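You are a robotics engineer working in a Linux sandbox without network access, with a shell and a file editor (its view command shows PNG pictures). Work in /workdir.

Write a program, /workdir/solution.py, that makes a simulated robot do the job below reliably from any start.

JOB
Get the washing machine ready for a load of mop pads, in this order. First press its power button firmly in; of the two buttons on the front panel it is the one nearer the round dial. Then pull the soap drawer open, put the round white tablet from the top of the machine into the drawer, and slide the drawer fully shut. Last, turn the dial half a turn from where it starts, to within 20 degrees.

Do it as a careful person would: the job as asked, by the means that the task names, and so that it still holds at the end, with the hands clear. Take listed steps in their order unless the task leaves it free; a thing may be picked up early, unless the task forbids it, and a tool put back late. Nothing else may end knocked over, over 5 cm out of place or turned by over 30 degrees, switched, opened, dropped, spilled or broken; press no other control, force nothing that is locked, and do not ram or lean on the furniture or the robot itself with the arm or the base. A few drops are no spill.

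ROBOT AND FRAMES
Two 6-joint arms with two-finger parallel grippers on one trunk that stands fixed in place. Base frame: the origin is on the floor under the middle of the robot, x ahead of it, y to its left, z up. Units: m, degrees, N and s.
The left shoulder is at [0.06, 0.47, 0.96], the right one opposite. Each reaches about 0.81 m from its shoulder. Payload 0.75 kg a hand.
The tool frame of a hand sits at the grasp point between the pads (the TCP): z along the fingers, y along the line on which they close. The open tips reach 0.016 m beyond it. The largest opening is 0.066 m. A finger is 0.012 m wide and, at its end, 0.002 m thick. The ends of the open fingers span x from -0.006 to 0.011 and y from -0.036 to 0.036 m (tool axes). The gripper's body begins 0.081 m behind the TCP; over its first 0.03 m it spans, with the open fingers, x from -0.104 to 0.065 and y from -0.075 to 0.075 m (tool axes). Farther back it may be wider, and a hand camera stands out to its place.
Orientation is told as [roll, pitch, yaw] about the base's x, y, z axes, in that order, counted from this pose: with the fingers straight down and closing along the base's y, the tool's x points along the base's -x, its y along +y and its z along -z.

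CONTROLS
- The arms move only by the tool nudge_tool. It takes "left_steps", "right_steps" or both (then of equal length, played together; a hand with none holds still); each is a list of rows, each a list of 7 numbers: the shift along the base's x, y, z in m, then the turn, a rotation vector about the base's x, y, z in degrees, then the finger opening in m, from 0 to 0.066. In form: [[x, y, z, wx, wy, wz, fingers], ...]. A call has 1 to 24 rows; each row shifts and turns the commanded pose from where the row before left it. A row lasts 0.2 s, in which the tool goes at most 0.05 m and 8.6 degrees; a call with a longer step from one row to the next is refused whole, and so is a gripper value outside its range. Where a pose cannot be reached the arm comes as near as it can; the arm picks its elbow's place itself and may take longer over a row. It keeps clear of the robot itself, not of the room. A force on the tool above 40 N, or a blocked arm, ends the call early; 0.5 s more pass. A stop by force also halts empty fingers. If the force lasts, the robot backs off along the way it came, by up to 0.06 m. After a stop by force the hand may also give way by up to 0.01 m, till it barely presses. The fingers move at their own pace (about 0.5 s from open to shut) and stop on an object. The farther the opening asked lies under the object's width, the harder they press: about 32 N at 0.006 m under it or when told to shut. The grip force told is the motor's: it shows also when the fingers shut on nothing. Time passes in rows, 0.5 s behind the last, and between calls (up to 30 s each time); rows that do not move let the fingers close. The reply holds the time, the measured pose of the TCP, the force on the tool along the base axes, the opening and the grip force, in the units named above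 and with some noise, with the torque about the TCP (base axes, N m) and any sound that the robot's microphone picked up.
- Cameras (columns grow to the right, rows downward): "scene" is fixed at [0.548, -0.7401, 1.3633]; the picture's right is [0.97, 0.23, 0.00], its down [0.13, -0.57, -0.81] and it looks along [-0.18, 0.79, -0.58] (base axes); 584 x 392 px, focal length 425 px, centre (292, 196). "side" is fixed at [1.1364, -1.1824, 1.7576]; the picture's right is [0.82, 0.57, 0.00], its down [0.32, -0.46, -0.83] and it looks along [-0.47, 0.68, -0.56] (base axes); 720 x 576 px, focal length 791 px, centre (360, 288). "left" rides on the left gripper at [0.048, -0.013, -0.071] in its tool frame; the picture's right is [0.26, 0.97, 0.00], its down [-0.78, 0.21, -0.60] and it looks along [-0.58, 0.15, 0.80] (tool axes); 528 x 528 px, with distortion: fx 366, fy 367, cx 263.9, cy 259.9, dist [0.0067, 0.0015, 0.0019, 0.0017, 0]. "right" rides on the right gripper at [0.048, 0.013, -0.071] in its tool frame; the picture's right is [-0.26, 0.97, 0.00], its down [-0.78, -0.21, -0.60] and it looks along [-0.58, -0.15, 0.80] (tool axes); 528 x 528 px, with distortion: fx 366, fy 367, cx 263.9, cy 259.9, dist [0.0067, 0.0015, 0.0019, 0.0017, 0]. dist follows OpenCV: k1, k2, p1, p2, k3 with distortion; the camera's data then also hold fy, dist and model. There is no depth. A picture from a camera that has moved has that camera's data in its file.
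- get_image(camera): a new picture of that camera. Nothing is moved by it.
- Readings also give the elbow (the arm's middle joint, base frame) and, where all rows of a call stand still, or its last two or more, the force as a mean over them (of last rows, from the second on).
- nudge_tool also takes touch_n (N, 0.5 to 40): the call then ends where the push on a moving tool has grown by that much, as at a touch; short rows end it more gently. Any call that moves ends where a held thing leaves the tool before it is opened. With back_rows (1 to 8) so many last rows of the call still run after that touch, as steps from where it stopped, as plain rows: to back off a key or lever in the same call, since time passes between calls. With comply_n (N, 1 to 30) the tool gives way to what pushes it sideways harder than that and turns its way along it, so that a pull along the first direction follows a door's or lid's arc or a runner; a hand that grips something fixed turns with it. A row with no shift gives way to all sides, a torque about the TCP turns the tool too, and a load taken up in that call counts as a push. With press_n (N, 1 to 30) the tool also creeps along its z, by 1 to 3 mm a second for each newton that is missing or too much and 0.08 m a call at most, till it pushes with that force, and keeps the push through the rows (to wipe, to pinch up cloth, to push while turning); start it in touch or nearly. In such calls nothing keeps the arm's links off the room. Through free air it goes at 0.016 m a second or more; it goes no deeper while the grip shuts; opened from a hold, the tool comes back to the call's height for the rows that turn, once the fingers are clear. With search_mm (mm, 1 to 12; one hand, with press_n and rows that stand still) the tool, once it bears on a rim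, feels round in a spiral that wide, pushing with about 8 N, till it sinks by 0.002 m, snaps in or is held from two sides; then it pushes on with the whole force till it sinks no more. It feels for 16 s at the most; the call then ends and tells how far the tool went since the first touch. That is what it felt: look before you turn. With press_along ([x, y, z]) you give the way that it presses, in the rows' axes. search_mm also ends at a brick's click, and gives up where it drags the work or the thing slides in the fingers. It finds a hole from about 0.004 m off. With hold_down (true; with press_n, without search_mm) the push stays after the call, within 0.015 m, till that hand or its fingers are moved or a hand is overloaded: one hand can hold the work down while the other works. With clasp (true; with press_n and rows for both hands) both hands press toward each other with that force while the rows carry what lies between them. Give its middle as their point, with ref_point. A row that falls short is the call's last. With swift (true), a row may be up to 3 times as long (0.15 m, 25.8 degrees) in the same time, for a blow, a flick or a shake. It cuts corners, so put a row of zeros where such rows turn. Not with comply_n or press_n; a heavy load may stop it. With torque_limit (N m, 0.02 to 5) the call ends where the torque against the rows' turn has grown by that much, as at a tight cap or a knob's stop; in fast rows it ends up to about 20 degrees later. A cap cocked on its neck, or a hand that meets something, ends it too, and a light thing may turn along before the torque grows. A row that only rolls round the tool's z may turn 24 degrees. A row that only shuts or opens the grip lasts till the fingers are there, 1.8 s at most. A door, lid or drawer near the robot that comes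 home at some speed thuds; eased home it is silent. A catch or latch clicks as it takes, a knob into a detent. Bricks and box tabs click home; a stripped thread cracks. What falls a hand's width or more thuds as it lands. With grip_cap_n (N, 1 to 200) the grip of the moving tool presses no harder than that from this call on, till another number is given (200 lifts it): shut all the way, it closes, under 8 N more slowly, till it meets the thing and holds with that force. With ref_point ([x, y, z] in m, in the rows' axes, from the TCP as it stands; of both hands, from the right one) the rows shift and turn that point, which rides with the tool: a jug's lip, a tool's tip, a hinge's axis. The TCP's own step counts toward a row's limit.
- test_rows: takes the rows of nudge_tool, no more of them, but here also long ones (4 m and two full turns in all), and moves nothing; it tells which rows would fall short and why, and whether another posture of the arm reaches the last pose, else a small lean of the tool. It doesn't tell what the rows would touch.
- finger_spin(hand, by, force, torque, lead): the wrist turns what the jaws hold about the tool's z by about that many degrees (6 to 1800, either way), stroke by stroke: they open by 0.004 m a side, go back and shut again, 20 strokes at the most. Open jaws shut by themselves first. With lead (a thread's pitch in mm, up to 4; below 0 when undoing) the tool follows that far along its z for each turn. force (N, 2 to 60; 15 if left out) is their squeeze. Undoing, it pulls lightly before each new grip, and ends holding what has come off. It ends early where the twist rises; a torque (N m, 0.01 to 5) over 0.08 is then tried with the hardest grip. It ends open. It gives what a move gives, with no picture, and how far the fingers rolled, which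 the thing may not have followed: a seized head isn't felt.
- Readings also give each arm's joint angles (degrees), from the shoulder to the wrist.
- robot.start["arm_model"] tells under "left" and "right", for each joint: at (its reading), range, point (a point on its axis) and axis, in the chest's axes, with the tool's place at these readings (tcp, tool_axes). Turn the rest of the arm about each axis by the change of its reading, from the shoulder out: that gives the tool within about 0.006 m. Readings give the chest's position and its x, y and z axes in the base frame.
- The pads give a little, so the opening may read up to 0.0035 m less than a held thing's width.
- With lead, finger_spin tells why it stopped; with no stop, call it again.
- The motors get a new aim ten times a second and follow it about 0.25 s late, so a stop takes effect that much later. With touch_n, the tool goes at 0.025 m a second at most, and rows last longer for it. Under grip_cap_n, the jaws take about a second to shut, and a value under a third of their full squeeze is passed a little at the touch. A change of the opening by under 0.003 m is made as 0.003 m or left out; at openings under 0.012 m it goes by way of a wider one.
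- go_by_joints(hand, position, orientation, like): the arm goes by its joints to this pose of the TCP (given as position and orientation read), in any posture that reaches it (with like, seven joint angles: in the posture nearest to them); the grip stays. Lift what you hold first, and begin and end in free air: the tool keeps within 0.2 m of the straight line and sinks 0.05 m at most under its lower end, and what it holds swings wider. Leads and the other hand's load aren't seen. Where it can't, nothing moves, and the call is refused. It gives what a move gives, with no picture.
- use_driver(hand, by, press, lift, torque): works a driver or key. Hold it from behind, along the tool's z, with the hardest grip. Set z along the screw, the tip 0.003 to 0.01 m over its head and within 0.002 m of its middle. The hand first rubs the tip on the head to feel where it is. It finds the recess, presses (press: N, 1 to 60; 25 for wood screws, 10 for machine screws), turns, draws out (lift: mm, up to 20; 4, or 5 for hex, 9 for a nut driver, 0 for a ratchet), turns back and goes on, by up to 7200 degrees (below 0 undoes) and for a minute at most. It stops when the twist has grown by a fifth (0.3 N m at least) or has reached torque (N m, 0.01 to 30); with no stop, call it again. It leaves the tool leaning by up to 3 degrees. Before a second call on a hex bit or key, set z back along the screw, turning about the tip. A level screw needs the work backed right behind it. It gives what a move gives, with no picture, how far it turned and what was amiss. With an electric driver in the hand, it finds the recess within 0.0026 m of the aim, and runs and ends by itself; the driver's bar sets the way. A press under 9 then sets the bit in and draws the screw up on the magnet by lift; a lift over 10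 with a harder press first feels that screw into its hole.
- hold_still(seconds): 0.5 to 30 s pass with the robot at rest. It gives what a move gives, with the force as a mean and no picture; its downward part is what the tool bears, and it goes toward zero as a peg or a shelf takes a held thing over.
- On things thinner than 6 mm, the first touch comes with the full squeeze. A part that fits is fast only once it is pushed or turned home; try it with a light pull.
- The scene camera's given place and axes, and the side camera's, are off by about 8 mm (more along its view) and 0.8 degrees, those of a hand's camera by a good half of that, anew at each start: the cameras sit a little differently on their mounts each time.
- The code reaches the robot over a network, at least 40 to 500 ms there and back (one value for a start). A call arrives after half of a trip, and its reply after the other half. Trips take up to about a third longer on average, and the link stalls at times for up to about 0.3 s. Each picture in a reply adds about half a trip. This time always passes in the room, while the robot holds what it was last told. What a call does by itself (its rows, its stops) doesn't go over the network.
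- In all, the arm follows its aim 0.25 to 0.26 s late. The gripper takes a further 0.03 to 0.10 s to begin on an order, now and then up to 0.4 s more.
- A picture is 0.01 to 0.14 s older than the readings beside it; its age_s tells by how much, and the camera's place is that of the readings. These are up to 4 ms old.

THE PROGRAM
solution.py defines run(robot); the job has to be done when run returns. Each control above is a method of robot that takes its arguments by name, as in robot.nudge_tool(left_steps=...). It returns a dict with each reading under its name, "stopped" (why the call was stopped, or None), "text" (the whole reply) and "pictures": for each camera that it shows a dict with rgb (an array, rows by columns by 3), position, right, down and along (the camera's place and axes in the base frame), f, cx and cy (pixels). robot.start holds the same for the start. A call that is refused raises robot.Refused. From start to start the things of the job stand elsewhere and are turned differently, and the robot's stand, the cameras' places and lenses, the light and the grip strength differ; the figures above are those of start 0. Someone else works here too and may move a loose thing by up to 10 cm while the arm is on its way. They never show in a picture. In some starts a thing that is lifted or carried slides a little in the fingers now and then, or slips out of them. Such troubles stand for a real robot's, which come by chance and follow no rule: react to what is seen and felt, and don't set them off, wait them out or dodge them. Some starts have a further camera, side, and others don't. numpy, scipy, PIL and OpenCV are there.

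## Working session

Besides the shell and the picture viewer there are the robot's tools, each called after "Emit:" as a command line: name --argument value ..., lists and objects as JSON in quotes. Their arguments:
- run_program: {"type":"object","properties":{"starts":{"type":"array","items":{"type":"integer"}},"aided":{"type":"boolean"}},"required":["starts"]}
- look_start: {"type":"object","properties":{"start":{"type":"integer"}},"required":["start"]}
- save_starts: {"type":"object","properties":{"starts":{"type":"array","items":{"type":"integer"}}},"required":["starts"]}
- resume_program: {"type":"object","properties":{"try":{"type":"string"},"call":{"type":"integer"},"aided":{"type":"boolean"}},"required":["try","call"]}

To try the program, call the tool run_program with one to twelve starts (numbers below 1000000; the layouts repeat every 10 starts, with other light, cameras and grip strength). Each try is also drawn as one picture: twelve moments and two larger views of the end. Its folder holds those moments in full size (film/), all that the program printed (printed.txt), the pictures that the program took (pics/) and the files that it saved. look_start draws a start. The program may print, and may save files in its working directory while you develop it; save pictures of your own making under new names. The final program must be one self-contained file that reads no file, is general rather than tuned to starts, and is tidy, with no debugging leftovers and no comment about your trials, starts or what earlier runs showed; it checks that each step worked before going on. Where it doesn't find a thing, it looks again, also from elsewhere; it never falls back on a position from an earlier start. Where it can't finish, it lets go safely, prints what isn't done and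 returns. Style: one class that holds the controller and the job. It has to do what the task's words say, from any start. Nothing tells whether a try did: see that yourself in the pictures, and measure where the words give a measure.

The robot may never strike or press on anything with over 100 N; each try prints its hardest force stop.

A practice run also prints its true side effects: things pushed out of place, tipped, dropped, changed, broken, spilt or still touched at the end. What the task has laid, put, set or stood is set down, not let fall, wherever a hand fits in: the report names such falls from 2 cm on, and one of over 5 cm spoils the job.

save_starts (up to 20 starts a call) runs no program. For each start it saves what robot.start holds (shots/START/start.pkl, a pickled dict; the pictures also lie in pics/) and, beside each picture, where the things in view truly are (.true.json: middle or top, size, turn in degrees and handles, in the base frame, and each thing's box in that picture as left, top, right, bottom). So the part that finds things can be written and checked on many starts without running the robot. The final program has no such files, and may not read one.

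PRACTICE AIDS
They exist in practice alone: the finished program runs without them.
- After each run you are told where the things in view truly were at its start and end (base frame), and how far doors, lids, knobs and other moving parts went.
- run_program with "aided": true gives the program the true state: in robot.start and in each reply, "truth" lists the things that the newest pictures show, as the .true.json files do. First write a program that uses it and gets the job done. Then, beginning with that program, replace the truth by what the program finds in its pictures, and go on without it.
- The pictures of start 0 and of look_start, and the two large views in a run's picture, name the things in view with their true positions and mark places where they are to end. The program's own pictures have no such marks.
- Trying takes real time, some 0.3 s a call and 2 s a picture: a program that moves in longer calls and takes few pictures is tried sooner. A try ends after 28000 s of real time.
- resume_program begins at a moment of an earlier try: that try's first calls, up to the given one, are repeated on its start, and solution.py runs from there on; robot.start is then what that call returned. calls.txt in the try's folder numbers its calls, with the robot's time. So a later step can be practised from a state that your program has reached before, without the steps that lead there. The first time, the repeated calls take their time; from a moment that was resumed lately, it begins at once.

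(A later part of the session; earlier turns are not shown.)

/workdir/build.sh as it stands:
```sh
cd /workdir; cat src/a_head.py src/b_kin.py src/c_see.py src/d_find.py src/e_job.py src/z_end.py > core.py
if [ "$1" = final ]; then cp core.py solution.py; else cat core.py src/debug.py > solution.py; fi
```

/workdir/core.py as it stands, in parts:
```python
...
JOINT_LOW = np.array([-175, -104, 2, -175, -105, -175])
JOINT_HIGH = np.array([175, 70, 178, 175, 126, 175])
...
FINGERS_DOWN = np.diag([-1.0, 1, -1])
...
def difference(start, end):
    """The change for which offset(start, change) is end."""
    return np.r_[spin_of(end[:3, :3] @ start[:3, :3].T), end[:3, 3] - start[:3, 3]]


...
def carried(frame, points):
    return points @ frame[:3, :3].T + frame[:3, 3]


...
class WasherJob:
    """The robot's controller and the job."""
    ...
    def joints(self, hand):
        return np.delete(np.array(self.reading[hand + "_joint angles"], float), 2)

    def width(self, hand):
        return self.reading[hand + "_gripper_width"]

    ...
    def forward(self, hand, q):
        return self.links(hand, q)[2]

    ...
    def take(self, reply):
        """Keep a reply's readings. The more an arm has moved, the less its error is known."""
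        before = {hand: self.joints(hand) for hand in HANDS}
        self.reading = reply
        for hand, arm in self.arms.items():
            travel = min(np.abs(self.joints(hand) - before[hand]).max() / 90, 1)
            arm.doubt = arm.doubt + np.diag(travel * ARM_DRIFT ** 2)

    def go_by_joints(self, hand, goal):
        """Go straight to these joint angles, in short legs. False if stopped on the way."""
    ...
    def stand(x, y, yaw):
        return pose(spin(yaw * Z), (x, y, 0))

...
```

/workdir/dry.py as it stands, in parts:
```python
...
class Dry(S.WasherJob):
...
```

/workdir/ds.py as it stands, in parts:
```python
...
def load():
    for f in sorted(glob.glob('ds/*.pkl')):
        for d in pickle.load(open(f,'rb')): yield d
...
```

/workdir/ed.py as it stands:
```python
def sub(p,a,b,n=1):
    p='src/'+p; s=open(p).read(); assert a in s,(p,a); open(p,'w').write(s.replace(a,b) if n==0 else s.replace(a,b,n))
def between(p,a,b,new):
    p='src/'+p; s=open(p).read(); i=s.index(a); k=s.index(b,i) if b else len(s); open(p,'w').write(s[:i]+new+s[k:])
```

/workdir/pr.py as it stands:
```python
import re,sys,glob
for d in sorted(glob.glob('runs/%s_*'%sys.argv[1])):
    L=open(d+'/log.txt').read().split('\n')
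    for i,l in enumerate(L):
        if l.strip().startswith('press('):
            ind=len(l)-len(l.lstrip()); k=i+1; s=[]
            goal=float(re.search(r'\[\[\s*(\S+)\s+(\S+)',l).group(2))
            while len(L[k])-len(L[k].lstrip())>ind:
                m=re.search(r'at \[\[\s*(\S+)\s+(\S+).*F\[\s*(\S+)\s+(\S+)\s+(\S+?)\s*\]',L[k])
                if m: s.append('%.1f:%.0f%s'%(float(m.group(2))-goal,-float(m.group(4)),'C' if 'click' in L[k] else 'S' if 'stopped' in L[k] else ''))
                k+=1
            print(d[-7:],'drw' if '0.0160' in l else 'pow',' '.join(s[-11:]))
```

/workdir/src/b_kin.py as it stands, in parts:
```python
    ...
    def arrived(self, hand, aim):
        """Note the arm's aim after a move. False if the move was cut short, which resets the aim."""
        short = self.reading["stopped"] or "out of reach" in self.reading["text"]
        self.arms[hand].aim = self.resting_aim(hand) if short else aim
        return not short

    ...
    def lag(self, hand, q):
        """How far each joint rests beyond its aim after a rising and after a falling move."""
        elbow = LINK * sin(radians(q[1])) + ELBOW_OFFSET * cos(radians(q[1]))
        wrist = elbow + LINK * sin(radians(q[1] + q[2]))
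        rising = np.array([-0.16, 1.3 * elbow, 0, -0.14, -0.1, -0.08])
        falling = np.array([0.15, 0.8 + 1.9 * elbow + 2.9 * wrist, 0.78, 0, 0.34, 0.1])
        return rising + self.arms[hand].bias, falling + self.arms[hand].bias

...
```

```bash
cd /workdir && sed -n '/^load_tablet/,$p' runs/015_start42/log.txt | cut -c1-240 | head -40; python pr.py 015 | sort -k2,2 -s
```

```text
load_tablet() t=89
  pick_tablet() t=89
    find_tablet() t=89
      survey_lid((view9,view10,view11)) t=89
        register(view9) -> True share 0.90 len 870 ch [ 0.6 -0.4 -0.2] [ 4.1  2.  -2.7]
        register(view10) -> True share 0.86 len 2566 ch [0. 0. 0.] [0.  0.4 0.1] err [ 0.6 -0.4 -0.1 -0.5 -1.2  0.4] [-3. -3. -1.]
        register(view11) -> True share 0.99 len 434 ch [0.3 0.1 0.4] [-2.   1.2 -0.4] err [ 0.2 -0.1 -0.1  1.7 -2.  -0.6] [-3.  2. -0.]
        spot_tablet((view9,view10,view11), 0.8500, (-0.3000,0), (0.3000,0.5520)) -> [0.056 0.024 0.86 ] scene 1.2 [ 56.3  24.  859.9]; scene 0.41 [132.2 148.7 859.7]; scene 0.4 [-258.3   15.9  861.7];
    plan_tablet() -> plan(right b1 ease1.00 worth0.59 [[ 54.9  18.8 870.7] y-15 p49 r0] q[30. 55. 48. -0. 38.  0.]) 
    go_to(plan(right b1 ease1.00 worth0.59 [[ 54.9  18.8 870.7] y-15 p49 r0] q[30. 55. 48. -0. 38.  0.])) t=89
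      go_by_joints(right, [29.88  41.918 58.049 -0.054 40.694  0.355]) -> True at [[ 46.6 -13.7 942.1] y-15 p49 r0] F[ -6.2 -21.2  -0.9] w0.0659   #59 dq[-0.1 -0.   0.2  0.3  0.1 -0.1]
    sight_tablet(right) t=94
      register(view12) -> True share 0.83 len 528 ch [-0.2  0.   0.1] [-0.5  0.4 -0.6] err [ 0.7 -0.4  0.  -0.5 -1.1  0.5] [-2. -3. -1.]
      spot_tablet((view12), 0.8500, (-0.3000,0), (0.3000,0.5520)) -> [0.053 0.023 0.862] right 1.07 [ 53.3  22.7 862. ]; right 0.62 [163.7 287.7 859.7]; right 0.56 [194.2 280.1 861.5]; right 0.51 [138.  150.2 859.5];
    = True 
    glide(right, [[ 43.4 -14.3 910.6] y-15 p49 r0]) -> True at [[ 42.5 -13.4 910. ] y-15 p49 r0] F[2.6 4.  5.9] w0.0659   #61
    sight_tablet(right) t=96
      register(view13) -> True share 0.86 len 874 ch [-0.  -0.2  0.1] [ 2.2 -0.1 -0.5] err [ 0.6 -0.2 -0.1 -0.6 -1.2  0.3] [-2. -3. -1.]
      spot_tablet((view13), 0.8500, (-0.3000,0), (0.3000,0.5520)) -> [0.129 0.081 0.86 ] right 0.94 [128.8  80.6 860.2]; right 0.48 [144.2 160.5 859.5]; right 0.41 [108.9  54.7 859.1]; right 0.35 [117.3 139.  860.4];
    = False 
    glide(right, [[ 46.4 -12.9 943.4] y-15 p49 r0]) -> True at [[ 47.1 -14.3 941.1] y-15 p49 r0] F[-0.4 -0.4 -8.5] w0.0659   #63
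  pick_tablet() t=99
  Traceback (most recent call last):
  File "solution.py", line 1618, in g
    try: return f(self, *a)
                ~^^^^^^^^^^
  File "solution.py", line 1377, in load_tablet
    hand = self.pick_tablet()
  File "solution.py", line 1537, in g
    try: r = f(self, *a, **k)
             ~^^^^^^^^^^^^^^^
  File "solution.py", line 1261, in pick_tablet
    plan = self.plan_tablet()
  File "solution.py", line 1537, in g
    try: r = f(self, *a, **k)
             ~^^^^^^^^^^^^^^^
  File "solution.py", line 1247, in plan_tablet
    raise RuntimeError("no arm can reach the tablet")
RuntimeError: no arm can reach the tablet

start40 drw -9.7:14 -9.0:13 -8.0:15 -7.3:13 -5.7:12 -4.7:14 -2.8:11C -2.5:1 -2.3:5 -1.8:13 -1.6:24
start41 drw -10.3:11 -10.1:10 -9.1:14 -8.0:16 -7.3:16 -6.5:16 -5.2:15 -3.3:16C -2.9:16 -2.7:19 -2.8:21
start43 drw -14.0:14 -11.4:14 -10.2:9 -9.3:9 -7.4:6 -5.5:14 -4.3:14 -2.5:14C -2.3:9 -2.1:17 -2.0:25
start44 drw -10.9:15 -9.8:14 -8.8:16 -7.5:16 -5.5:15 -4.1:14 -2.8:7C -2.0:-0 -1.5:0 -1.3:18 -1.3:22
start45 drw -8.4:16 -7.8:17 -7.6:14 -6.4:18 -5.5:17 -3.7:17 -3.1:16C -2.5:16 -2.3:16 -1.9:18 -1.6:31
start46 drw -9.9:16 -9.1:17 -7.9:16 -6.3:15 -4.8:15C -4.3:15 -4.1:6 -3.6:14 -3.6:11 -3.6:12 -3.5:6S
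start47 drw -9.9:7 -8.5:15 -7.3:15 -7.0:15 -5.9:15 -4.6:15 -3.4:14 -1.9:15C -1.3:21 -1.1:18 -1.0:23
start49 drw -10.1:7 -8.9:15 -8.6:16 -7.5:16 -7.2:14 -5.9:16 -3.3:15C -3.0:13 -2.7:7 -2.5:16 -2.3:22
start58 drw -14.4:14 -12.4:14 -11.2:1 -9.4:5 -7.9:8 -7.2:13 -6.5:16 -5.7:12C -5.0:14 -4.7:16 -4.6:24
start68 drw -14.1:14 -13.0:15 -10.5:13 -9.2:14 -8.4:13 -6.5:16C -6.3:6 -6.3:9 -6.3:17 -6.1:25
start40 pow -0.6:13 -1.1:12 0.6:12 2.3:13 3.9:14 4.0:10C 4.4:15 4.9:8 5.2:14 5.4:21 5.6:28
start41 pow -0.8:15 2.1:13 2.1:12 2.9:16 3.2:13 3.9:17C 4.5:8 5.0:3 5.0:15 5.2:15 3.1:-0S
start42 pow -8.4:10 -5.5:16 -5.4:11 -3.7:16 -4.1:-16 -0.6:5 -1.0:12 1.7:19 1.7:-3 1.7:-2 3.7:23C
start43 pow -3.2:11 -1.1:11 -0.2:12 1.1:12 1.6:13 3.0:14 3.9:15 5.5:18C 5.5:15 5.7:13 5.8:22
start44 pow -0.3:11 1.6:15 1.6:15 3.4:3 4.6:8C 5.0:1 5.7:16 6.0:17 6.2:9 6.0:18 6.6:25
start45 pow -6.0:18 -5.1:18 -3.8:18 -2.3:19 -0.8:18 -0.8:15 1.0:13 1.1:4 2.5:20 3.7:21C 4.8:28
start46 pow -3.4:13 -3.3:14 -2.0:14 -0.5:11 0.4:14 1.9:16 2.9:16C 3.0:15 3.2:16 3.5:20 3.8:24
start47 pow -2.8:14 -1.4:15 0.3:15 0.8:14 3.0:12 3.5:14 5.0:11C 5.3:8 5.3:6 5.4:16 5.8:22
start48 pow 0.0:11 1.4:11 2.6:2 3.7:6 4.7:15C 5.2:13 5.4:16 5.7:9 5.9:17 5.9:11 6.3:28
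start49 pow -3.0:13 -2.1:12 -0.2:14 1.6:6 2.2:-0 2.8:15 3.7:15C 4.2:6 4.7:9 4.8:20 5.1:26
start58 pow 0.2:12 1.2:9 1.8:10 3.8:16 4.0:-7C 4.1:-4 4.8:13 5.5:11 5.5:10 5.6:16 5.8:30
start68 pow -3.7:11 -2.9:11 -2.2:12 1.3:12 1.1:10 2.9:2 3.1:-1 4.1:7C 4.6:12 4.8:12 5.1:23
```

View /workdir/runs/015_start42/film.png

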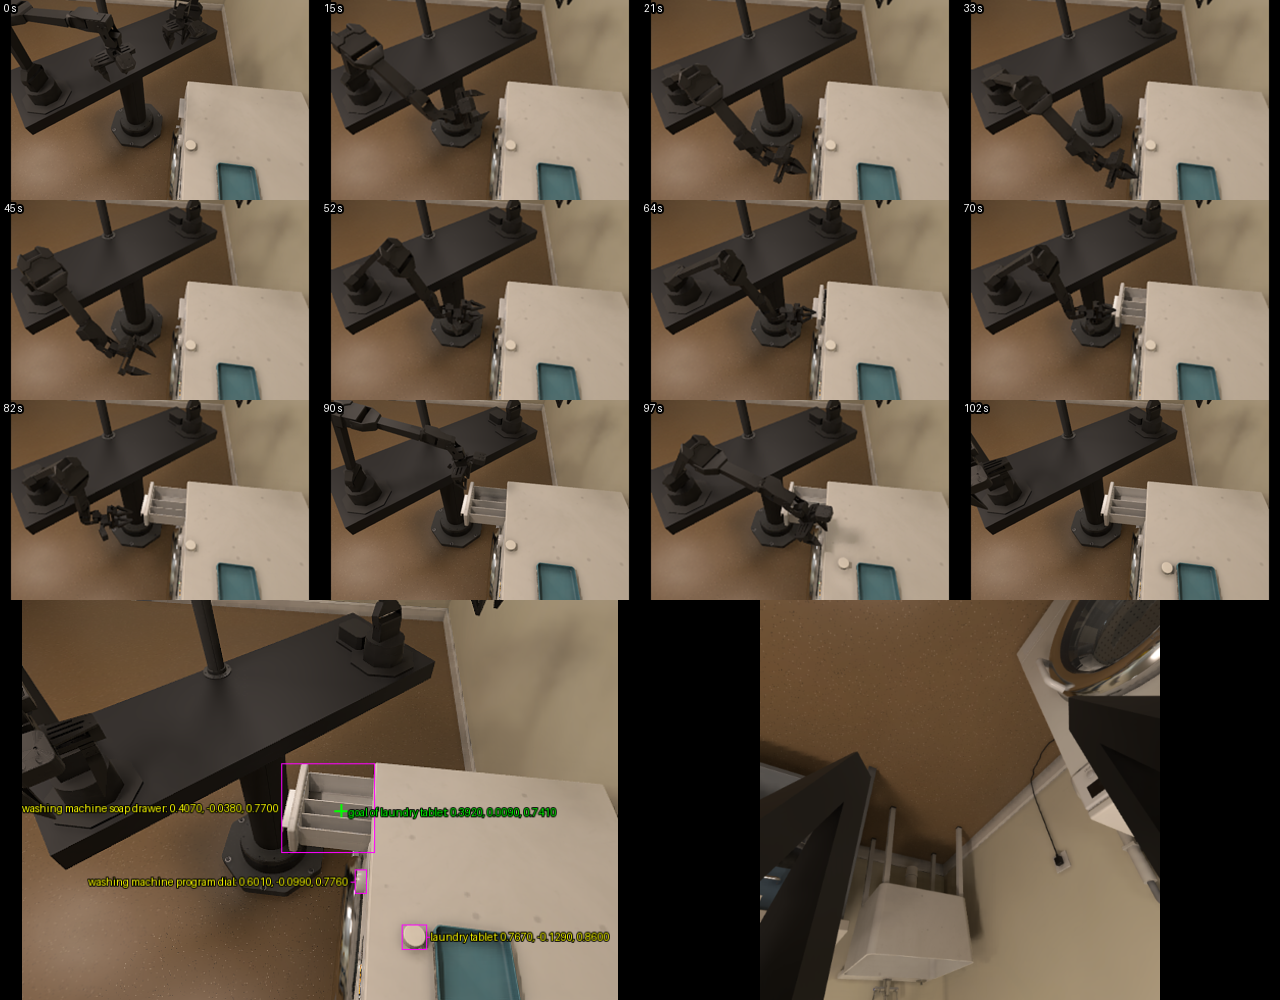

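```bash
cd /workdir && sed -n '96,110p' runs/015_start48/calls.txt | cut -c1-330; for r in 014_start28 014_start38 015_start58 015_start68; do echo $r; sed -n '/^ *carry(plan(left/,/register/p' runs/$r/log.txt | cut -c1-200; done; grep -c REFUSED runs/*/log.txt | grep -v ':0'; python - <<'E'
import pickle
d=pickle.load(open('shots/0/start.pkl','rb'))
print([ (j['range']) for j in d['arm_model']['left']['joints']] if 'joints' in d['arm_model']['left'] else d['arm_model']['left'])
E
```

```text
96 136.5 s nudge_tool
97 137.9 s nudge_tool
98 140.0 s nudge_tool
99 141.4 s nudge_tool
100 143.1 s go_by_joints
101 144.8 s go_by_joints
102 147.0 s go_by_joints
103 149.6 s go_by_joints
104 151.6 s go_by_joints
105 151.7 s get_image
106 153.8 s nudge_tool
107 157.1 s nudge_tool
108 157.9 s nudge_tool
109 159.2 s nudge_tool
110 160.7 s nudge_tool
014_start28
    carry(plan(left b1 ease0.73 worth0.63 [[-228.1  -94.   800.7] y-90 p82 r0] q[ 27.  57.  49.   8.  69. -60.])) t=153
      glide(right, [[  72.8 -282.  1056.1] y65 p21 r135]) -> True at [[  72.2 -282.  1055.2] y64 p21 r135] F[-9.9 10.  -1.7] w0.0656   #99
      go_by_joints(right, [  0. -15.  95.   0.  90.   0.]) -> True at [[ 417.6 -295.9 1122.5] y8 p80 r8] F[-0.5  1.9 -7.4] w0.0656   #101 dq[ 0.   0.1  0.   0.3 -0.2 -0.1]
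      REFUSED go_by_joints it found no way there; nothing moved
      go_by_joints(left, [37.922 32.807 63.76  48.482 79.536  7.671]) -> True at [[ -80.7 -279.8 1015. ] y-123 p42 r-95] F[5.9 6.8 0.7] w0.0386   #104 dq[-0.  -0.  -0.2  0.  -0.4  0. ]
      REFUSED go_by_joints it found no way there; nothing moved
      go_by_joints(left, [ 31.078  41.624  53.98   16.995  75.026 -53.301]) -> True at [[-177.1 -144.9  907.1] y-102 p73 r-16] F[14.3 22.9  0.1] w0.0386   #106 dq[ 0.1  2.4 -0.7 -0.3 -0.2  0.3]
      go_by_joints(left, [ 27.342  51.739  40.598   7.171  81.521 -58.515]) -> True at [[-228.1  -94.4  889.4] y-92 p82 r-2] F[-12.1 -24.9   0.7] w0.0386   #107 dq[-0.   0.3 -0.2  0.2  0.3  0. ]
    register(view19) -> True share 0.84 len 1603 ch [0.1 0.9 0.1] [-2.5  2.2  0.5] err [ 0.  -0.1  0.6 -0.8  2.2 -4.2] [-4. -1.  4.]
014_start38
    carry(plan(left b1 ease0.73 worth0.63 [[-228.1  -94.   800.7] y-90 p82 r0] q[ 27.  57.  48.   8.  69. -61.])) t=128
      glide(right, [[  78.  -288.  1057.9] y65 p20 r135]) -> True at [[  78.1 -287.9 1056.8] y64 p21 r135] F[-11.5   9.5  -2.1] w0.0660   #89
      go_by_joints(right, [  0. -15.  95.   0.  90.   0.]) -> True at [[ 420.1 -295.1 1122.1] y7 p80 r6] F[-0.7  1.9 -8.6] w0.0660   #91 dq[ 0.2 -0.1  0.1  0.2 -0.3  0.2]
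      REFUSED go_by_joints it found no way there; nothing moved
      go_by_joints(left, [36.778 29.421 59.419 55.606 49.111 23.116]) -> True at [[ -42.  -178.3 1111.8] y-82 p26 r-85] F[ 3.   5.4 -4. ] w0.0384   #94 dq[ 0.  -0.  -0.  -0.1  0.2 -0. ]
      REFUSED go_by_joints it found no way there; nothing moved
      go_by_joints(left, [ 32.29   44.527  44.696  24.13   82.614 -42.812]) -> True at [[-144.9 -159.9  934. ] y-112 p66 r-35] F[16.5 26.7  1.8] w0.0384   #96 dq[-0.1  2.7 -1.   0.1  0.4  0.3]
      go_by_joints(left, [ 27.357  52.126  39.723   7.453  82.211 -59.15 ]) -> True at [[-227.9  -94.   889.9] y-90 p82 r-0] F[-12.  -23.9  -1.1] w0.0382   #97 dq[-0.1 -0.1  0.3  0.  -0.2  0.3]
    register(view18) -> True share 0.84 len 1321 ch [-0.1  0.3 -0.1] [-2.5  3.3  0.7] err [-0.3 -0.1  0.5 -0.6  2.2 -4.3] [3. 2. 3.]
015_start58
    carry(plan(left b1 ease0.70 worth0.60 [[-228.1  -93.   800.7] y-90 p82 r0] q[ 27.  57.  47.   8.  70. -60.])) t=136
      glide(right, [[  79.  -284.7 1057.4] y65 p21 r135], [[  91.  -284.7 1057.4] y65 p21 r135]) -> True at [[  90.5 -286.5 1055.6] y65 p21 r135] F[-8.5  8.4 -3.2] w0.0655   #101
      go_by_joints(right, [  0. -15.  95.   0.  90.   0.]) -> True at [[ 419.1 -295.1 1122.5] y7 p81 r6] F[-1.5  2.8 -7.9] w0.0655   #103 dq[ 0.   0.   0.   0.4 -0.1 -0.2]
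      REFUSED go_by_joints it found no way there; nothing moved
      go_by_joints(left, [ 29.685  37.066  50.582   7.472  79.465 -42.292]) -> True at [[-218.5 -122.7  984.5] y-63 p77 r13] F[14.8 24.   4.4] w0.0384   #107 dq[-0.1  0.2 -1.1  0.1  0.5 -0. ]
      go_by_joints(left, [ 27.39   52.476  38.808   7.496  82.714 -58.608]) -> True at [[-229.   -93.2  889.8] y-89 p82 r1] F[-12.8 -24.6  -0.3] w0.0384   #108 dq[ 0.  -0.3  0.7 -0.2 -0.4  0.2]
    register(view21) -> True share 0.78 len 1058 ch [-0.2  0.2  0.1] [-1.8  2.5  1.1] err [-0.4  0.1  0.2 -0.4  2.3 -4.4] [-2.  4.  3.]
015_start68
    carry(plan(left b1 ease0.70 worth0.60 [[-228.1  -93.   800.7] y-90 p82 r0] q[ 27.  57.  48.   8.  69. -61.])) t=171
      glide(right, [[  80.  -283.7 1057.5] y65 p21 r135]) -> True at [[  80.  -283.7 1056.7] y65 p21 r135] F[-9.9 10.6 -2.7] w0.0660   #111
      go_by_joints(right, [  0. -15.  95.   0.  90.   0.]) -> True at [[ 421.1 -295.6 1121.8] y5 p80 r5] F[-0.9  1.6 -8.1] w0.0660   #113 dq[0.1 0.  0.  0.2 0.  0. ]
      REFUSED go_by_joints it found no way there; nothing moved
      go_by_joints(left, [31.423 39.196 64.458 60.352 66.719 26.143]) -> True at [[ -83.3 -196.5  972.7] y-105 p34 r-115] F[-10.1 -18.1  -0.4] w0.0385   #116 dq[ 0.1  0.1 -0.3 -0.9 -0.   0.4]
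      REFUSED go_by_joints it found no way there; nothing moved
      go_by_joints(left, [ 31.419  41.607  49.841  22.941  77.666 -44.623]) -> True at [[-156.8 -151.   930.9] y-104 p68 r-27] F[13.5 23.6 -0.2] w0.0385   #118 dq[ 0.1  2.8 -1.  -0.5  0.4  0.4]
      go_by_joints(left, [ 27.218  52.215  39.399   7.983  82.364 -58.983]) -> True at [[-228.1  -93.2  889.6] y-92 p82 r-2] F[-12.6 -24.8   0.5] w0.0385   #119 dq[-0.1  0.2  0.   0.2  0.1  0.2]
    register(view23) -> True share 0.80 len 1301 ch [-0.   0.1  0.3] [-1.3  1.6  1.3] err [-0.  -0.1  0.4 -0.9  2.1 -3.9] [-2.  6.  2.]
runs/011_start4/log.txt:2
runs/011_start5/log.txt:1
runs/011_start7/log.txt:3
runs/013_start20/log.txt:2
runs/013_start28/log.txt:1
runs/014_start28/log.txt:4
runs/014_start29/log.txt:1
runs/014_start35/log.txt:1
runs/014_start38/log.txt:2
runs/015_start40/log.txt:2
runs/015_start41/log.txt:1
runs/015_start45/log.txt:3
runs/015_start47/log.txt:1
runs/015_start48/log.txt:4
runs/015_start49/log.txt:3
runs/015_start58/log.txt:1
runs/015_start68/log.txt:2
{'at': [54.76, 30.89, 0.0, 52.94, 0.0, 97.02, 54.62], 'range': [[-175.0, 175.0], [-104.0, 70.0], [0.0, 0.0], [2.0, 178.0], [-175.0, 175.0], [-105.0, 126.0], [-175.0, 175.0]], 'point': [[0.06, 0.47, -0.0481], [0.06, 0.47, 0.0], [0.06, 0.47, 0.0], [0.1784, 0.3025, 0.2269], [0.2931, 0.1401, 0.2483], [0.3505, 0.0588, 0.2591], [0.3496, 0.0601, 0.1543]], 'axis': [[0.0, 0.0, -1.0], [0.8167, 0.577, 0.0], [0.0, 0.0, 0.0], [0.8167, 0.577, 0.0], [-0.5737, 0.812, -0.1073], [0.8167, 0.577, 0.0], [0.0086, -0.0122, 0.9999]], 'slides': [False, False, False, False, False, False, False], 'tcp': [0.3488, 0.0613, 0.0593], 'tool_axes': [[-1.0, 0.0017, 0.0078], [0.0018, 0.9999, 0.0122], [-0.0078, 0.0122, -0.9999]]}
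```

```bash
cd /workdir && for f in runs/014_start29 runs/014_start35 runs/015_start40 runs/015_start41 runs/015_start45 runs/015_start47 runs/015_start49; do echo $f; grep -B2 -A1 REFUSED $f/log.txt | sed -E 's/ F\[.*//; s/^ +//' | cut -c1-150; done
```

```text
runs/014_start29
close_in(plan(right b-1 ease1.00 worth0.93 [[  0.  -21.5 776. ] y-0 p-0 r-150] q[  27.   61.   98.  -18.  -72. -146.])) t=199
go_to(plan(right b-1 ease1.00 worth0.93 [[  0.  -21.5 776. ] y-0 p-0 r-150] q[  27.   61.   98.  -18.  -72. -146.])) t=199
REFUSED go_by_joints it found no way there; nothing moved
go_by_joints(right, [ 24.23   24.49   95.824 -14.02   24.839 -25.797]) -> True at [[ 94.2 -96.8 896.8] y-33 p56 r-46]
runs/014_start35
go_by_joints(right, [ 39.827  30.47   79.738   4.702  39.346 -32.606]) -> True at [[-81.8 -71.3 918.3] y3 p60 r-19]
go_by_joints(right, [ 18.515  35.764 101.349 -26.251 -20.686 -88.327]) -> True at [[121.7 -99.9 858.7] y-17 p29 r-105]
REFUSED go_by_joints it found no way there; nothing moved
go_by_joints(right, [  23.195   54.936  130.823  -25.586  -92.508 -135.665]) -> True at [[ -34.6 -217.9  776.8] y4 p3 r-131]
runs/015_start40
close_in(plan(right b-1 ease1.00 worth0.93 [[  0.  -21.5 776. ] y-0 p-0 r-150] q[  27.   61.   98.  -18.  -70. -143.])) t=174
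go_to(plan(right b-1 ease1.00 worth0.93 [[  0.  -21.5 776. ] y-0 p-0 r-150] q[  27.   61.   98.  -18.  -70. -143.])) t=174
REFUSED go_by_joints it found no way there; nothing moved
REFUSED go_by_joints it found no way there; nothing moved
go_by_joints(right, [  16.642   40.806  113.637  -16.938  -78.98  -123.538]) -> True at [[ 90.6 -84.1 924.1] y-11 p-13 r-131]
runs/015_start41
close_in(plan(right b1 ease1.00 worth0.93 [[  0.  -21.5 776. ] y-0 p-0 r30] q[  28.   61.   97.  160.   69. -143.])) t=194
go_to(plan(right b1 ease1.00 worth0.93 [[  0.  -21.5 776. ] y-0 p-0 r30] q[  28.   61.   97.  160.   69. -143.])) t=194
REFUSED go_by_joints it found no way there; nothing moved
go_by_joints(right, [  24.576   41.535  112.322  139.617   78.847 -132.166]) -> True at [[-53.  -67.7 911.6] y19 p-9 r31]
runs/015_start45
close_in(plan(right b-1 ease0.95 worth0.88 [[  0.  -21.5 776. ] y-0 p-0 r-135] q[  29.   65.   85.  -18.  -62. -129.])) t=165
go_to(plan(right b-1 ease0.95 worth0.88 [[  0.  -21.5 776. ] y-0 p-0 r-135] q[  29.   65.   85.  -18.  -62. -129.])) t=165
REFUSED go_by_joints it found no way there; nothing moved
go_by_joints(right, [ 43.491  35.668  78.089   0.067 -14.166 -70.284]) -> True at [[-103.9   39.8 1018.4] y-1 p10 r-67]
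REFUSED go_by_joints it found no way there; nothing moved
REFUSED go_by_joints it found no way there; nothing moved
go_by_joints(right, [  20.56    36.377  116.424  -30.859  -67.268 -120.352]) -> True at [[  19.1 -121.   906.4] y3 p-1 r-131]
runs/015_start47
go_to(plan(right b-1 ease1.00 worth0.93 [[  0.  -21.5 776. ] y-0 p-0 r-150] q[  26.   61.   97.  -18.  -70. -146.])) t=194
go_by_joints(right, [ 28.037  25.516 105.008 -17.354 -32.818 -77.629]) -> True at [[ 10.9 -13.6 977.7] y-6 p10 r-89]
REFUSED go_by_joints it found no way there; nothing moved
go_by_joints(right, [  18.196   39.679  112.784  -15.922  -70.813 -132.994]) -> True at [[ 73.1 -70.3 910.5] y-9 p-7 r-138]
runs/015_start49
go_to(plan(right b-1 ease1.00 worth0.75 [[-117.5  -16.1  804. ] y10 p15 r0] q[ 40.  47. 106. -19. -51.   7.])) t=128
go_by_joints(left, [  0. -15.  95.   0.  90.   0.]) -> True at [[-564.   279.7 1123.1] y-56 p80 r-9]
REFUSED go_by_joints it found no way there; nothing moved
go_by_joints(right, [ 31.674   8.562 151.957 -18.658 -66.314   6.063]) -> True at [[ -83.7 -205.1  941.5] y4 p8 r2]
--
go_to(plan(right b-1 ease1.00 worth0.93 [[  0.  -21.5 776. ] y-0 p-0 r-150] q[  27.   61.   99.  -18.  -73. -146.])) t=177
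go_by_joints(right, [ 60.08   14.598  96.06  -15.207  12.496 -58.834]) -> True at [[-257.5  -40.6 1018.9] y10 p35 r-74]
REFUSED go_by_joints it found no way there; nothing moved
REFUSED go_by_joints it found no way there; nothing moved
go_by_joints(right, [  25.226   44.516  118.968  -15.707  -89.221 -138.7  ]) -> True at [[  5.6 -83.6 892. ] y-3 p-13 r-141]
```

```bash
cd /workdir && cat core.py > solution.py && cat >> solution.py <<'E'


def run(robot):
    np.set_printoptions(precision=1, suppress=True, linewidth=200)
    j = WasherJob(robot)
    h = "left"
    q0 = j.joints(h); print("start", q0, j.width(h))
    goal = np.array([27, 52, 40, 8, 82, -59.])
    def hop(q):
        tool = j.forward(h, q)
        ang = Rotation.from_matrix(tool[:3, :3] @ FINGERS_DOWN).as_euler("xyz", degrees=True)
        a = j.joints(h); zs = [j.forward(h, a + s * (q - a))[2, 3] for s in np.linspace(0, 1, 11)]
        info = "z %.3f %.3f min %.3f" % (zs[0], zs[-1], min(zs))
        try:
            j.take(robot.go_by_joints(hand=h, position=tool[:3, 3].tolist(), orientation=ang.tolist(), like=np.insert(q, 2, 0).tolist()))
            print("  ok ", a, "->", q, "got", j.joints(h), info); return True
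        except robot.Refused as e:
            print("  REF", a, "->", q, info, e); return False
    d = (goal - q0) / 3
    for name, m in (("all", 1), ("half", .5), ("q6", [0,0,0,0,0,1]), ("wrist", [0,0,0,1,1,1]), ("arm", [1,1,1,0,0,0]), ("no q6", [1,1,1,1,1,0]), ("no q4", [1,1,1,0,1,1]),
                    ("no q5", [1,1,1,1,0,1]), ("1.5", 1.5), ("2", 2), ("3", 2.8)):
        print(name)
        if hop(q0 + d * np.array(m)): hop(q0)
E
```

```text
(no output)
```

Emit:
resume_program --try "015_start48" --call 101

```text
start 48: the program ran to its end; ended at 176 s after 19 calls; force stops 0; side effects: laundry tablet is still touched; picture: runs/016_start48/film.png
truly, at the start (base frame, m): washing machine power button middle [0.664, -0.2, 0.76], slid to -0.0 (shut 0.0, open 0.002); washing machine soap drawer middle [0.747, 0.136, 0.77], slid to 0.0 (shut 0.0, open 0.2); laundry tablet middle [0.692, -0.215, 0.86], turned -149.0 degrees; washing machine program dial middle [0.656, -0.045, 0.776], turned to -0.0 degrees (shut 0.0, open 315.0)
truly, at the end (base frame, m): washing machine power button middle [0.664, -0.2, 0.76], slid to -0.0 (shut 0.0, open 0.002); washing machine soap drawer middle [0.558, 0.136, 0.77], slid to 0.1894 (shut 0.0, open 0.2); laundry tablet middle [0.407, 0.063, 1.014], turned -143.0 degrees; washing machine soap drawer inside top [0.581, 0.18, 0.741], turned -90.0 degrees; washing machine program dial middle [0.656, -0.045, 0.776], turned to -0.0 degrees (shut 0.0, open 315.0)
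truly, parts that move: washing machine power button slides from 0 (shut) to 2 (open) mm: -0 at the start, -0 to 2 on the way, -0 at the end; washing machine soap drawer slides from 0 (shut) to 200 (open) mm: 0 at the start, 0 to 189.4 on the way, 189.4 at the end; washing machine program dial turns from 0 (shut) to 315 (open) degrees: -0 at the start, -0 to -0 on the way, -0 at the end; washing machine start button slides from 0 (shut) to 2 (open) mm: -0 at the start, -0 to -0 on the way, -0 at the end; washing machine door turns from 0 (shut) to 130 (open) degrees: 0 at the start, 0 to 0 on the way, 0 at the end
04.7 102.   31.   74.1] got [ 40.3  11.8 105.6 102.3  30.5  74. ] z 1.015 1.052 min 1.015
  ok  [ 40.3  11.8 105.6 102.3  30.5  74. ] -> [ 42.7   3.6 117.6 120.8  20.8 100.7] got [ 42.5   5.8 117.4 120.2  20.9 100.7] z 1.043 1.035 min 1.035
q6
  ok  [ 42.5   5.8 117.4 120.2  20.9 100.7] -> [ 42.7   3.6 117.6 120.8  20.8  47.5] got [ 42.7   5.6 117.8 120.8  20.7  47.7] z 1.016 1.035 min 1.016
  ok  [ 42.7   5.6 117.8 120.8  20.7  47.7] -> [ 42.7   3.6 117.6 120.8  20.8 100.7] got [ 42.7   5.5 117.8 120.6  20.6 100.3] z 1.015 1.035 min 1.015
wrist
  ok  [ 42.7   5.5 117.8 120.6  20.6 100.3] -> [ 42.7   3.6 117.6  83.2  41.2  47.5] got [ 42.8   5.1 117.8  83.1  40.9  47.5] z 1.015 1.009 min 1.009
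  ok  [ 42.8   5.1 117.8  83.1  40.9  47.5] -> [ 42.7   3.6 117.6 120.8  20.8 100.7] got [ 42.7   5.1 117.6 120.7  20.6 100.3] z 0.995 1.035 min 0.995
arm
  ok  [ 42.7   5.1 117.6 120.7  20.6 100.3] -> [ 37.5  19.7  91.7 120.8  20.8 100.7] got [ 37.5  19.9  92.7 119.7  20.8 101.6] z 1.021 1.078 min 1.021
  ok  [ 37.5  19.9  92.7 119.7  20.8 101.6] -> [ 42.7   3.6 117.6 120.8  20.8 100.7] got [ 42.6   5.8 117.4 120.5  20.5 100.7] z 1.067 1.035 min 1.035
no q6
  ok  [ 42.6   5.8 117.4 120.5  20.5 100.7] -> [ 37.5  19.7  91.7  83.2  41.2 100.7] got [ 37.6  20.   92.7  83.4  40.8 100.7] z 1.015 1.043 min 1.015
  ok  [ 37.6  20.   92.7  83.4  40.8 100.7] -> [ 42.7   3.6 117.6 120.8  20.8 100.7] got [ 42.5   5.7 117.5 119.9  20.9 101.2] z 1.034 1.035 min 1.034
no q4
  ok  [ 42.5   5.7 117.5 119.9  20.9 101.2] -> [ 37.5  19.7  91.7 120.8  41.2  47.5] got [ 37.6  19.9  92.6 120.3  40.7  47.8] z 1.016 1.120 min 1.016
  ok  [ 37.6  19.9  92.6 120.3  40.7  47.8] -> [ 42.7   3.6 117.6 120.8  20.8 100.7] got [ 42.5   5.8 117.4 120.6  21.   99.9] z 1.110 1.035 min 1.035
no q5
  ok  [ 42.5   5.8 117.4 120.6  21.   99.9] -> [37.5 19.7 91.7 83.2 20.8 47.5] got [37.6 20.  92.6 83.3 20.5 47.2] z 1.017 1.036 min 1.017
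  ok  [37.6 20.  92.6 83.3 20.5 47.2] -> [ 42.7   3.6 117.6 120.8  20.8 100.7] got [ 42.5   5.8 117.5 119.8  20.7 101.3] z 1.027 1.035 min 1.027
1.5
  REF [ 42.5   5.8 117.5 119.8  20.7 101.3] -> [34.9 27.8 78.8 64.4 51.4 20.9] z 1.014 1.012 min 1.012 it found no way there; nothing moved
2
  REF [ 42.5   5.8 117.5 119.8  20.7 101.3] -> [32.2 35.9 65.9 45.6 61.6 -5.8] z 1.014 0.968 min 0.968 it found no way there; nothing moved
3
  REF [ 42.5   5.8 117.5 119.8  20.7 101.3] -> [ 28.   48.8  45.2  15.5  77.9 -48.4] z 1.014 0.902 min 0.902 it found no way there; nothing moved
```

```bash
cd /workdir && python - <<'E'
s=open('solution.py').read()
i=s.index('    d = (goal - q0) / 3')
s=s[:i]+'''    q0 = np.array([42.7, 3.6, 117.6, 120.8, 20.8, 100.7]); T = np.array([34.9, 27.8, 78.8, 64.4, 51.4, 20.9]); d = T - q0
    print("two halves"); hop(q0 + d / 2); hop(T); print("back whole")
    if not hop(q0): hop(q0 + d / 2); hop(q0)
    for k in range(6):
        m = np.ones(6); m[k] = 0; print("without", k + 1)
        if hop(q0 + d * m):
            if not hop(q0): hop(q0 + d * m / 2); hop(q0)
'''
s=s.replace('print("  ok ", a, "->", q, "got", j.joints(h), info)','print("  ok ", q, np.abs(j.joints(h)-q).max().round(0))').replace('print("  REF", a, "->", q, info, e)','print("  REF", q, info)')
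open('solution.py','w').write(s)
E
```

```text
(no output)
```

Emit:
resume_program --try "015_start48" --call 101

```text
start 48: the program ran to its end; ended at 167 s after 14 calls; force stops 0; side effects: laundry tablet is still touched; picture: runs/017_start48/film.png
truly, at the start (base frame, m): washing machine power button middle [0.664, -0.2, 0.76], slid to -0.0 (shut 0.0, open 0.002); washing machine soap drawer middle [0.747, 0.136, 0.77], slid to 0.0 (shut 0.0, open 0.2); laundry tablet middle [0.692, -0.215, 0.86], turned -149.0 degrees; washing machine program dial middle [0.656, -0.045, 0.776], turned to -0.0 degrees (shut 0.0, open 315.0)
truly, at the end (base frame, m): washing machine power button middle [0.664, -0.2, 0.76], slid to -0.0 (shut 0.0, open 0.002); washing machine soap drawer middle [0.558, 0.136, 0.77], slid to 0.1894 (shut 0.0, open 0.2); laundry tablet middle [0.407, 0.062, 1.015], turned -143.0 degrees; washing machine soap drawer inside top [0.581, 0.18, 0.741], turned -90.0 degrees; washing machine program dial middle [0.656, -0.045, 0.776], turned to -0.0 degrees (shut 0.0, open 315.0)
truly, parts that move: washing machine power button slides from 0 (shut) to 2 (open) mm: -0 at the start, -0 to -0 on the way, -0 at the end; washing machine soap drawer slides from 0 (shut) to 200 (open) mm: 0 at the start, 0 to 189.4 on the way, 189.4 at the end; washing machine program dial turns from 0 (shut) to 315 (open) degrees: -0 at the start, -0 to -0 on the way, -0 at the end
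start [ 42.7   3.6 117.6 120.8  20.8 100.7] 0.0387
two halves
  ok  [38.8 15.7 98.2 92.6 36.1 60.8] 1.0
  ok  [34.9 27.8 78.8 64.4 51.4 20.9] 0.0
back whole
  REF [ 42.7   3.6 117.6 120.8  20.8 100.7] z 1.003 1.035 min 1.003
  ok  [38.8 15.7 98.2 92.6 36.1 60.8] 2.0
  ok  [ 42.7   3.6 117.6 120.8  20.8 100.7] 2.0
without 1
  REF [42.7 27.8 78.8 64.4 51.4 20.9] z 1.016 1.012 min 1.012
without 2
  REF [34.9  3.6 78.8 64.4 51.4 20.9] z 1.016 1.245 min 1.016
without 3
  ok  [ 34.9  27.8 117.6  64.4  51.4  20.9] 0.0
  ok  [ 42.7   3.6 117.6 120.8  20.8 100.7] 2.0
without 4
  ok  [ 34.9  27.8  78.8 120.8  51.4  20.9] 1.0
  ok  [ 42.7   3.6 117.6 120.8  20.8 100.7] 2.0
without 5
  REF [34.9 27.8 78.8 64.4 20.8 20.9] z 1.016 1.029 min 1.016
without 6
  ok  [ 34.9  27.8  78.8  64.4  51.4 100.7] 1.0
  ok  [ 42.7   3.6 117.6 120.8  20.8 100.7] 2.0
```

```bash
cd /workdir && cat > t_ref.py <<'E'
from dry import *
j=Dry((.666,-.045,-90),(0,.06),None,0); h='left'
q0=np.array([42.7,3.6,117.6,120.8,20.8,100.7]); T=np.array([34.9,27.8,78.8,64.4,51.4,20.9]); d=T-q0
cases=[('R',T),('R',[32.2,35.9,65.9,45.6,61.6,-5.8]),('ok',[37.5,19.7,91.7,83.2,41.2,47.5]),('ok',[37.5,19.7,91.7,83.2,20.8,47.5])]
for k,r in enumerate(('R','R','ok','ok','R','ok')):
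    m=np.ones(6); m[k]=0; cases.append((r,q0+d*m))
for r,q in cases:
    q=np.array(q); P=[j.forward(h,q0+s*(q-q0)) for s in np.linspace(0,1,21)]
    a,b=P[0],P[-1]; u=b[:3,3]-a[:3,3]; L=np.linalg.norm(u); u/=L
    dev=max(np.linalg.norm(np.cross(p[:3,3]-a[:3,3],u)) for p in P)
    rot=np.linalg.norm(difference(a,b)[:3]); zr=np.degrees(np.arccos(a[:3,2]@b[:3,2]))
    print(r,'len %.3f dev %.3f rot %.0f zrot %.0f sum|dq| %.0f norm %.0f'%(L,dev,rot,zr,np.abs(q-q0).sum(),np.linalg.norm(q-q0)),'sink %.3f'%(min(a[2,3],b[2,3])-min(p[2,3] for p in P)))
E
OMP_NUM_THREADS=1 python t_ref.py
```

```text
R len 0.084 dev 0.036 rot 134 zrot 28 sum|dq| 238 norm 112 sink 0.000
R len 0.118 dev 0.058 rot 175 zrot 37 sum|dq| 317 norm 150 sink 0.000
ok len 0.070 dev 0.012 rot 91 zrot 19 sum|dq| 158 norm 75 sink 0.000
ok len 0.108 dev 0.007 rot 90 zrot 4 sum|dq| 138 norm 72 sink 0.000
R len 0.107 dev 0.032 rot 138 zrot 34 sum|dq| 230 norm 112 sink 0.000
R len 0.211 dev 0.024 rot 148 zrot 20 sum|dq| 213 norm 110 sink 0.000
ok len 0.256 dev 0.031 rot 117 zrot 54 sum|dq| 199 norm 106 sink 0.000
ok len 0.170 dev 0.010 rot 93 zrot 35 sum|dq| 181 norm 97 sink 0.000
R len 0.164 dev 0.015 rot 135 zrot 8 sum|dq| 207 norm 108 sink 0.000
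ok len 0.084 dev 0.036 rot 59 zrot 28 sum|dq| 158 norm 79 sink 0.000
```

```bash
cd /workdir && python - <<'E'
from ed import *
between('b_kin.py','    def go_by_joints(','    def resting_aim','''    def go_by_joints(self, hand, goal):
        """Go straight to these joint angles, in legs short enough for the robot. False if stopped on the way."""
        start = self.joints(hand)
        tools = [self.forward(hand, q) for q in np.linspace(start, goal, 13)]
        turning = sum(np.linalg.norm(difference(a, b)[:3]) for a, b in zip(tools, tools[1:]))
        legs = int(max(turning / 80, np.abs((goal - start) / [40, 40, 40, 70, 70, 90]).max())) + 1
        self.arms[hand].bias = np.zeros(6)
        for q in np.linspace(start, goal, legs + 1)[1:]:
            q[4] = np.copysign(max(abs(q[4]), 4), q[4])  # a straight wrist leaves the posture open
            aim = np.clip(q - np.where(goal > start, *self.lag(hand, q)), JOINT_LOW, JOINT_HIGH)
            tool = self.forward(hand, aim)
            angles = Rotation.from_matrix(tool[:3, :3] @ FINGERS_DOWN).as_euler("xyz", degrees=True)
            self.take(self.robot.go_by_joints(hand=hand, position=tool[:3, 3].tolist(),
                                              orientation=angles.tolist(), like=np.insert(aim, 2, 0).tolist()))
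            if not self.arrived(hand, aim):
                return False
        return True

''')
E
sh build.sh; cat > t_move.py <<'E'
from dry import *
A,B,C=(.573,-.127,-45),(.609,-.091,-45),(.666,-.045,-90)
lay=[(A,(-.215,.117),(-.05,.19)),(A,(.134,.048),(.23,.19)),(B,(.056,.022),(.19,.2)),(A,(.074,.037),(.145,.225)),(A,(.017,.021),(.215,.195)),(B,(-.146,.148),(.14,.35)),(A,(-.137,.337),(.15,.345)),(A,(-.26,.067),(-.03,.19)),(C,(.168,.025),(.23,.18)),(A,(-.19,.175),(.095,.19))]
r=np.random.default_rng(0); sh=np.array([[.06,.47],[.06,-.47]]); allR=[]
for k,(st,t,tray) in enumerate(lay):
    M=S.WasherJob.stand(*st); a=r.random(4000)*6.283; d=r.uniform(.06,.1,4000)
    p=np.array(t)+d[:,None]*np.c_[np.cos(a),np.sin(a)]
    ok=(np.abs(p[:,0])<.28)&(p[:,1]>.02)&((np.abs(p-tray)-[.075,.06]).max(1)>.025)
    P=carried(M,np.c_[p[ok],np.zeros(ok.sum())])[:,:2]; R=np.linalg.norm(P[:,None]-sh,axis=2).min(1)
    R0=np.linalg.norm(carried(M,np.r_[t,0])[:2]-sh,axis=1).min()
    f=[(R>x).mean() for x in (.777,.787,.797,.81)]; allR.append(f); print(k,'R0 %.3f'%R0,np.round(f,2))
print(np.mean(allR,0))
E
OMP_NUM_THREADS=1 python t_move.py; for f in runs/01[1345]_*/log.txt; do python - $f <<'E'
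import re,sys
s=open(sys.argv[1]).read()
v=[tuple(map(float,m)) for m in re.findall(r'spot_tablet\(.*?0\.8500.*?-> \[\s*(\S+)\s+(\S+)',s)]
if v and max(abs(a[0]-v[0][0])+abs(a[1]-v[0][1]) for a in v)>.04 or 'left the tool' in s: print(sys.argv[1],v[0],v[-1],'%.3f'%((v[0][0]-v[-1][0])**2+(v[0][1]-v[-1][1])**2)**.5,'SLIP' if 'left the tool' in s else '')
E
done
```

```text
0 R0 0.573 [0. 0. 0. 0.]
1 R0 0.701 [0.04 0.   0.   0.  ]
2 R0 0.701 [0.19 0.07 0.01 0.  ]
3 R0 0.671 [0. 0. 0. 0.]
4 R0 0.641 [0. 0. 0. 0.]
5 R0 0.654 [0. 0. 0. 0.]
6 R0 0.705 [0.13 0.06 0.02 0.  ]
7 R0 0.525 [0. 0. 0. 0.]
8 R0 0.681 [0.01 0.   0.   0.  ]
9 R0 0.606 [0. 0. 0. 0.]
[0.037 0.014 0.003 0.   ]
runs/011_start1/log.txt (0.136, 0.052) (0.046, 0.099) 0.102 SLIP
runs/013_start28/log.txt (0.164, 0.025) (0.258, 0.062) 0.101 
runs/014_start29/log.txt (-0.194, 0.174) (-0.227, 0.085) 0.095 
runs/014_start34/log.txt (0.017, 0.023) (0.101, 0.041) 0.086 
runs/015_start42/log.txt (0.057, 0.023) (0.129, 0.081) 0.092 
runs/015_start48/log.txt (0.171, 0.024) (0.139, 0.076) 0.061 
runs/015_start58/log.txt (0.169, 0.025) (0.104, 0.089) 0.091 
runs/015_start68/log.txt (0.168, 0.025) (0.199, 0.071) 0.055 SLIP
```

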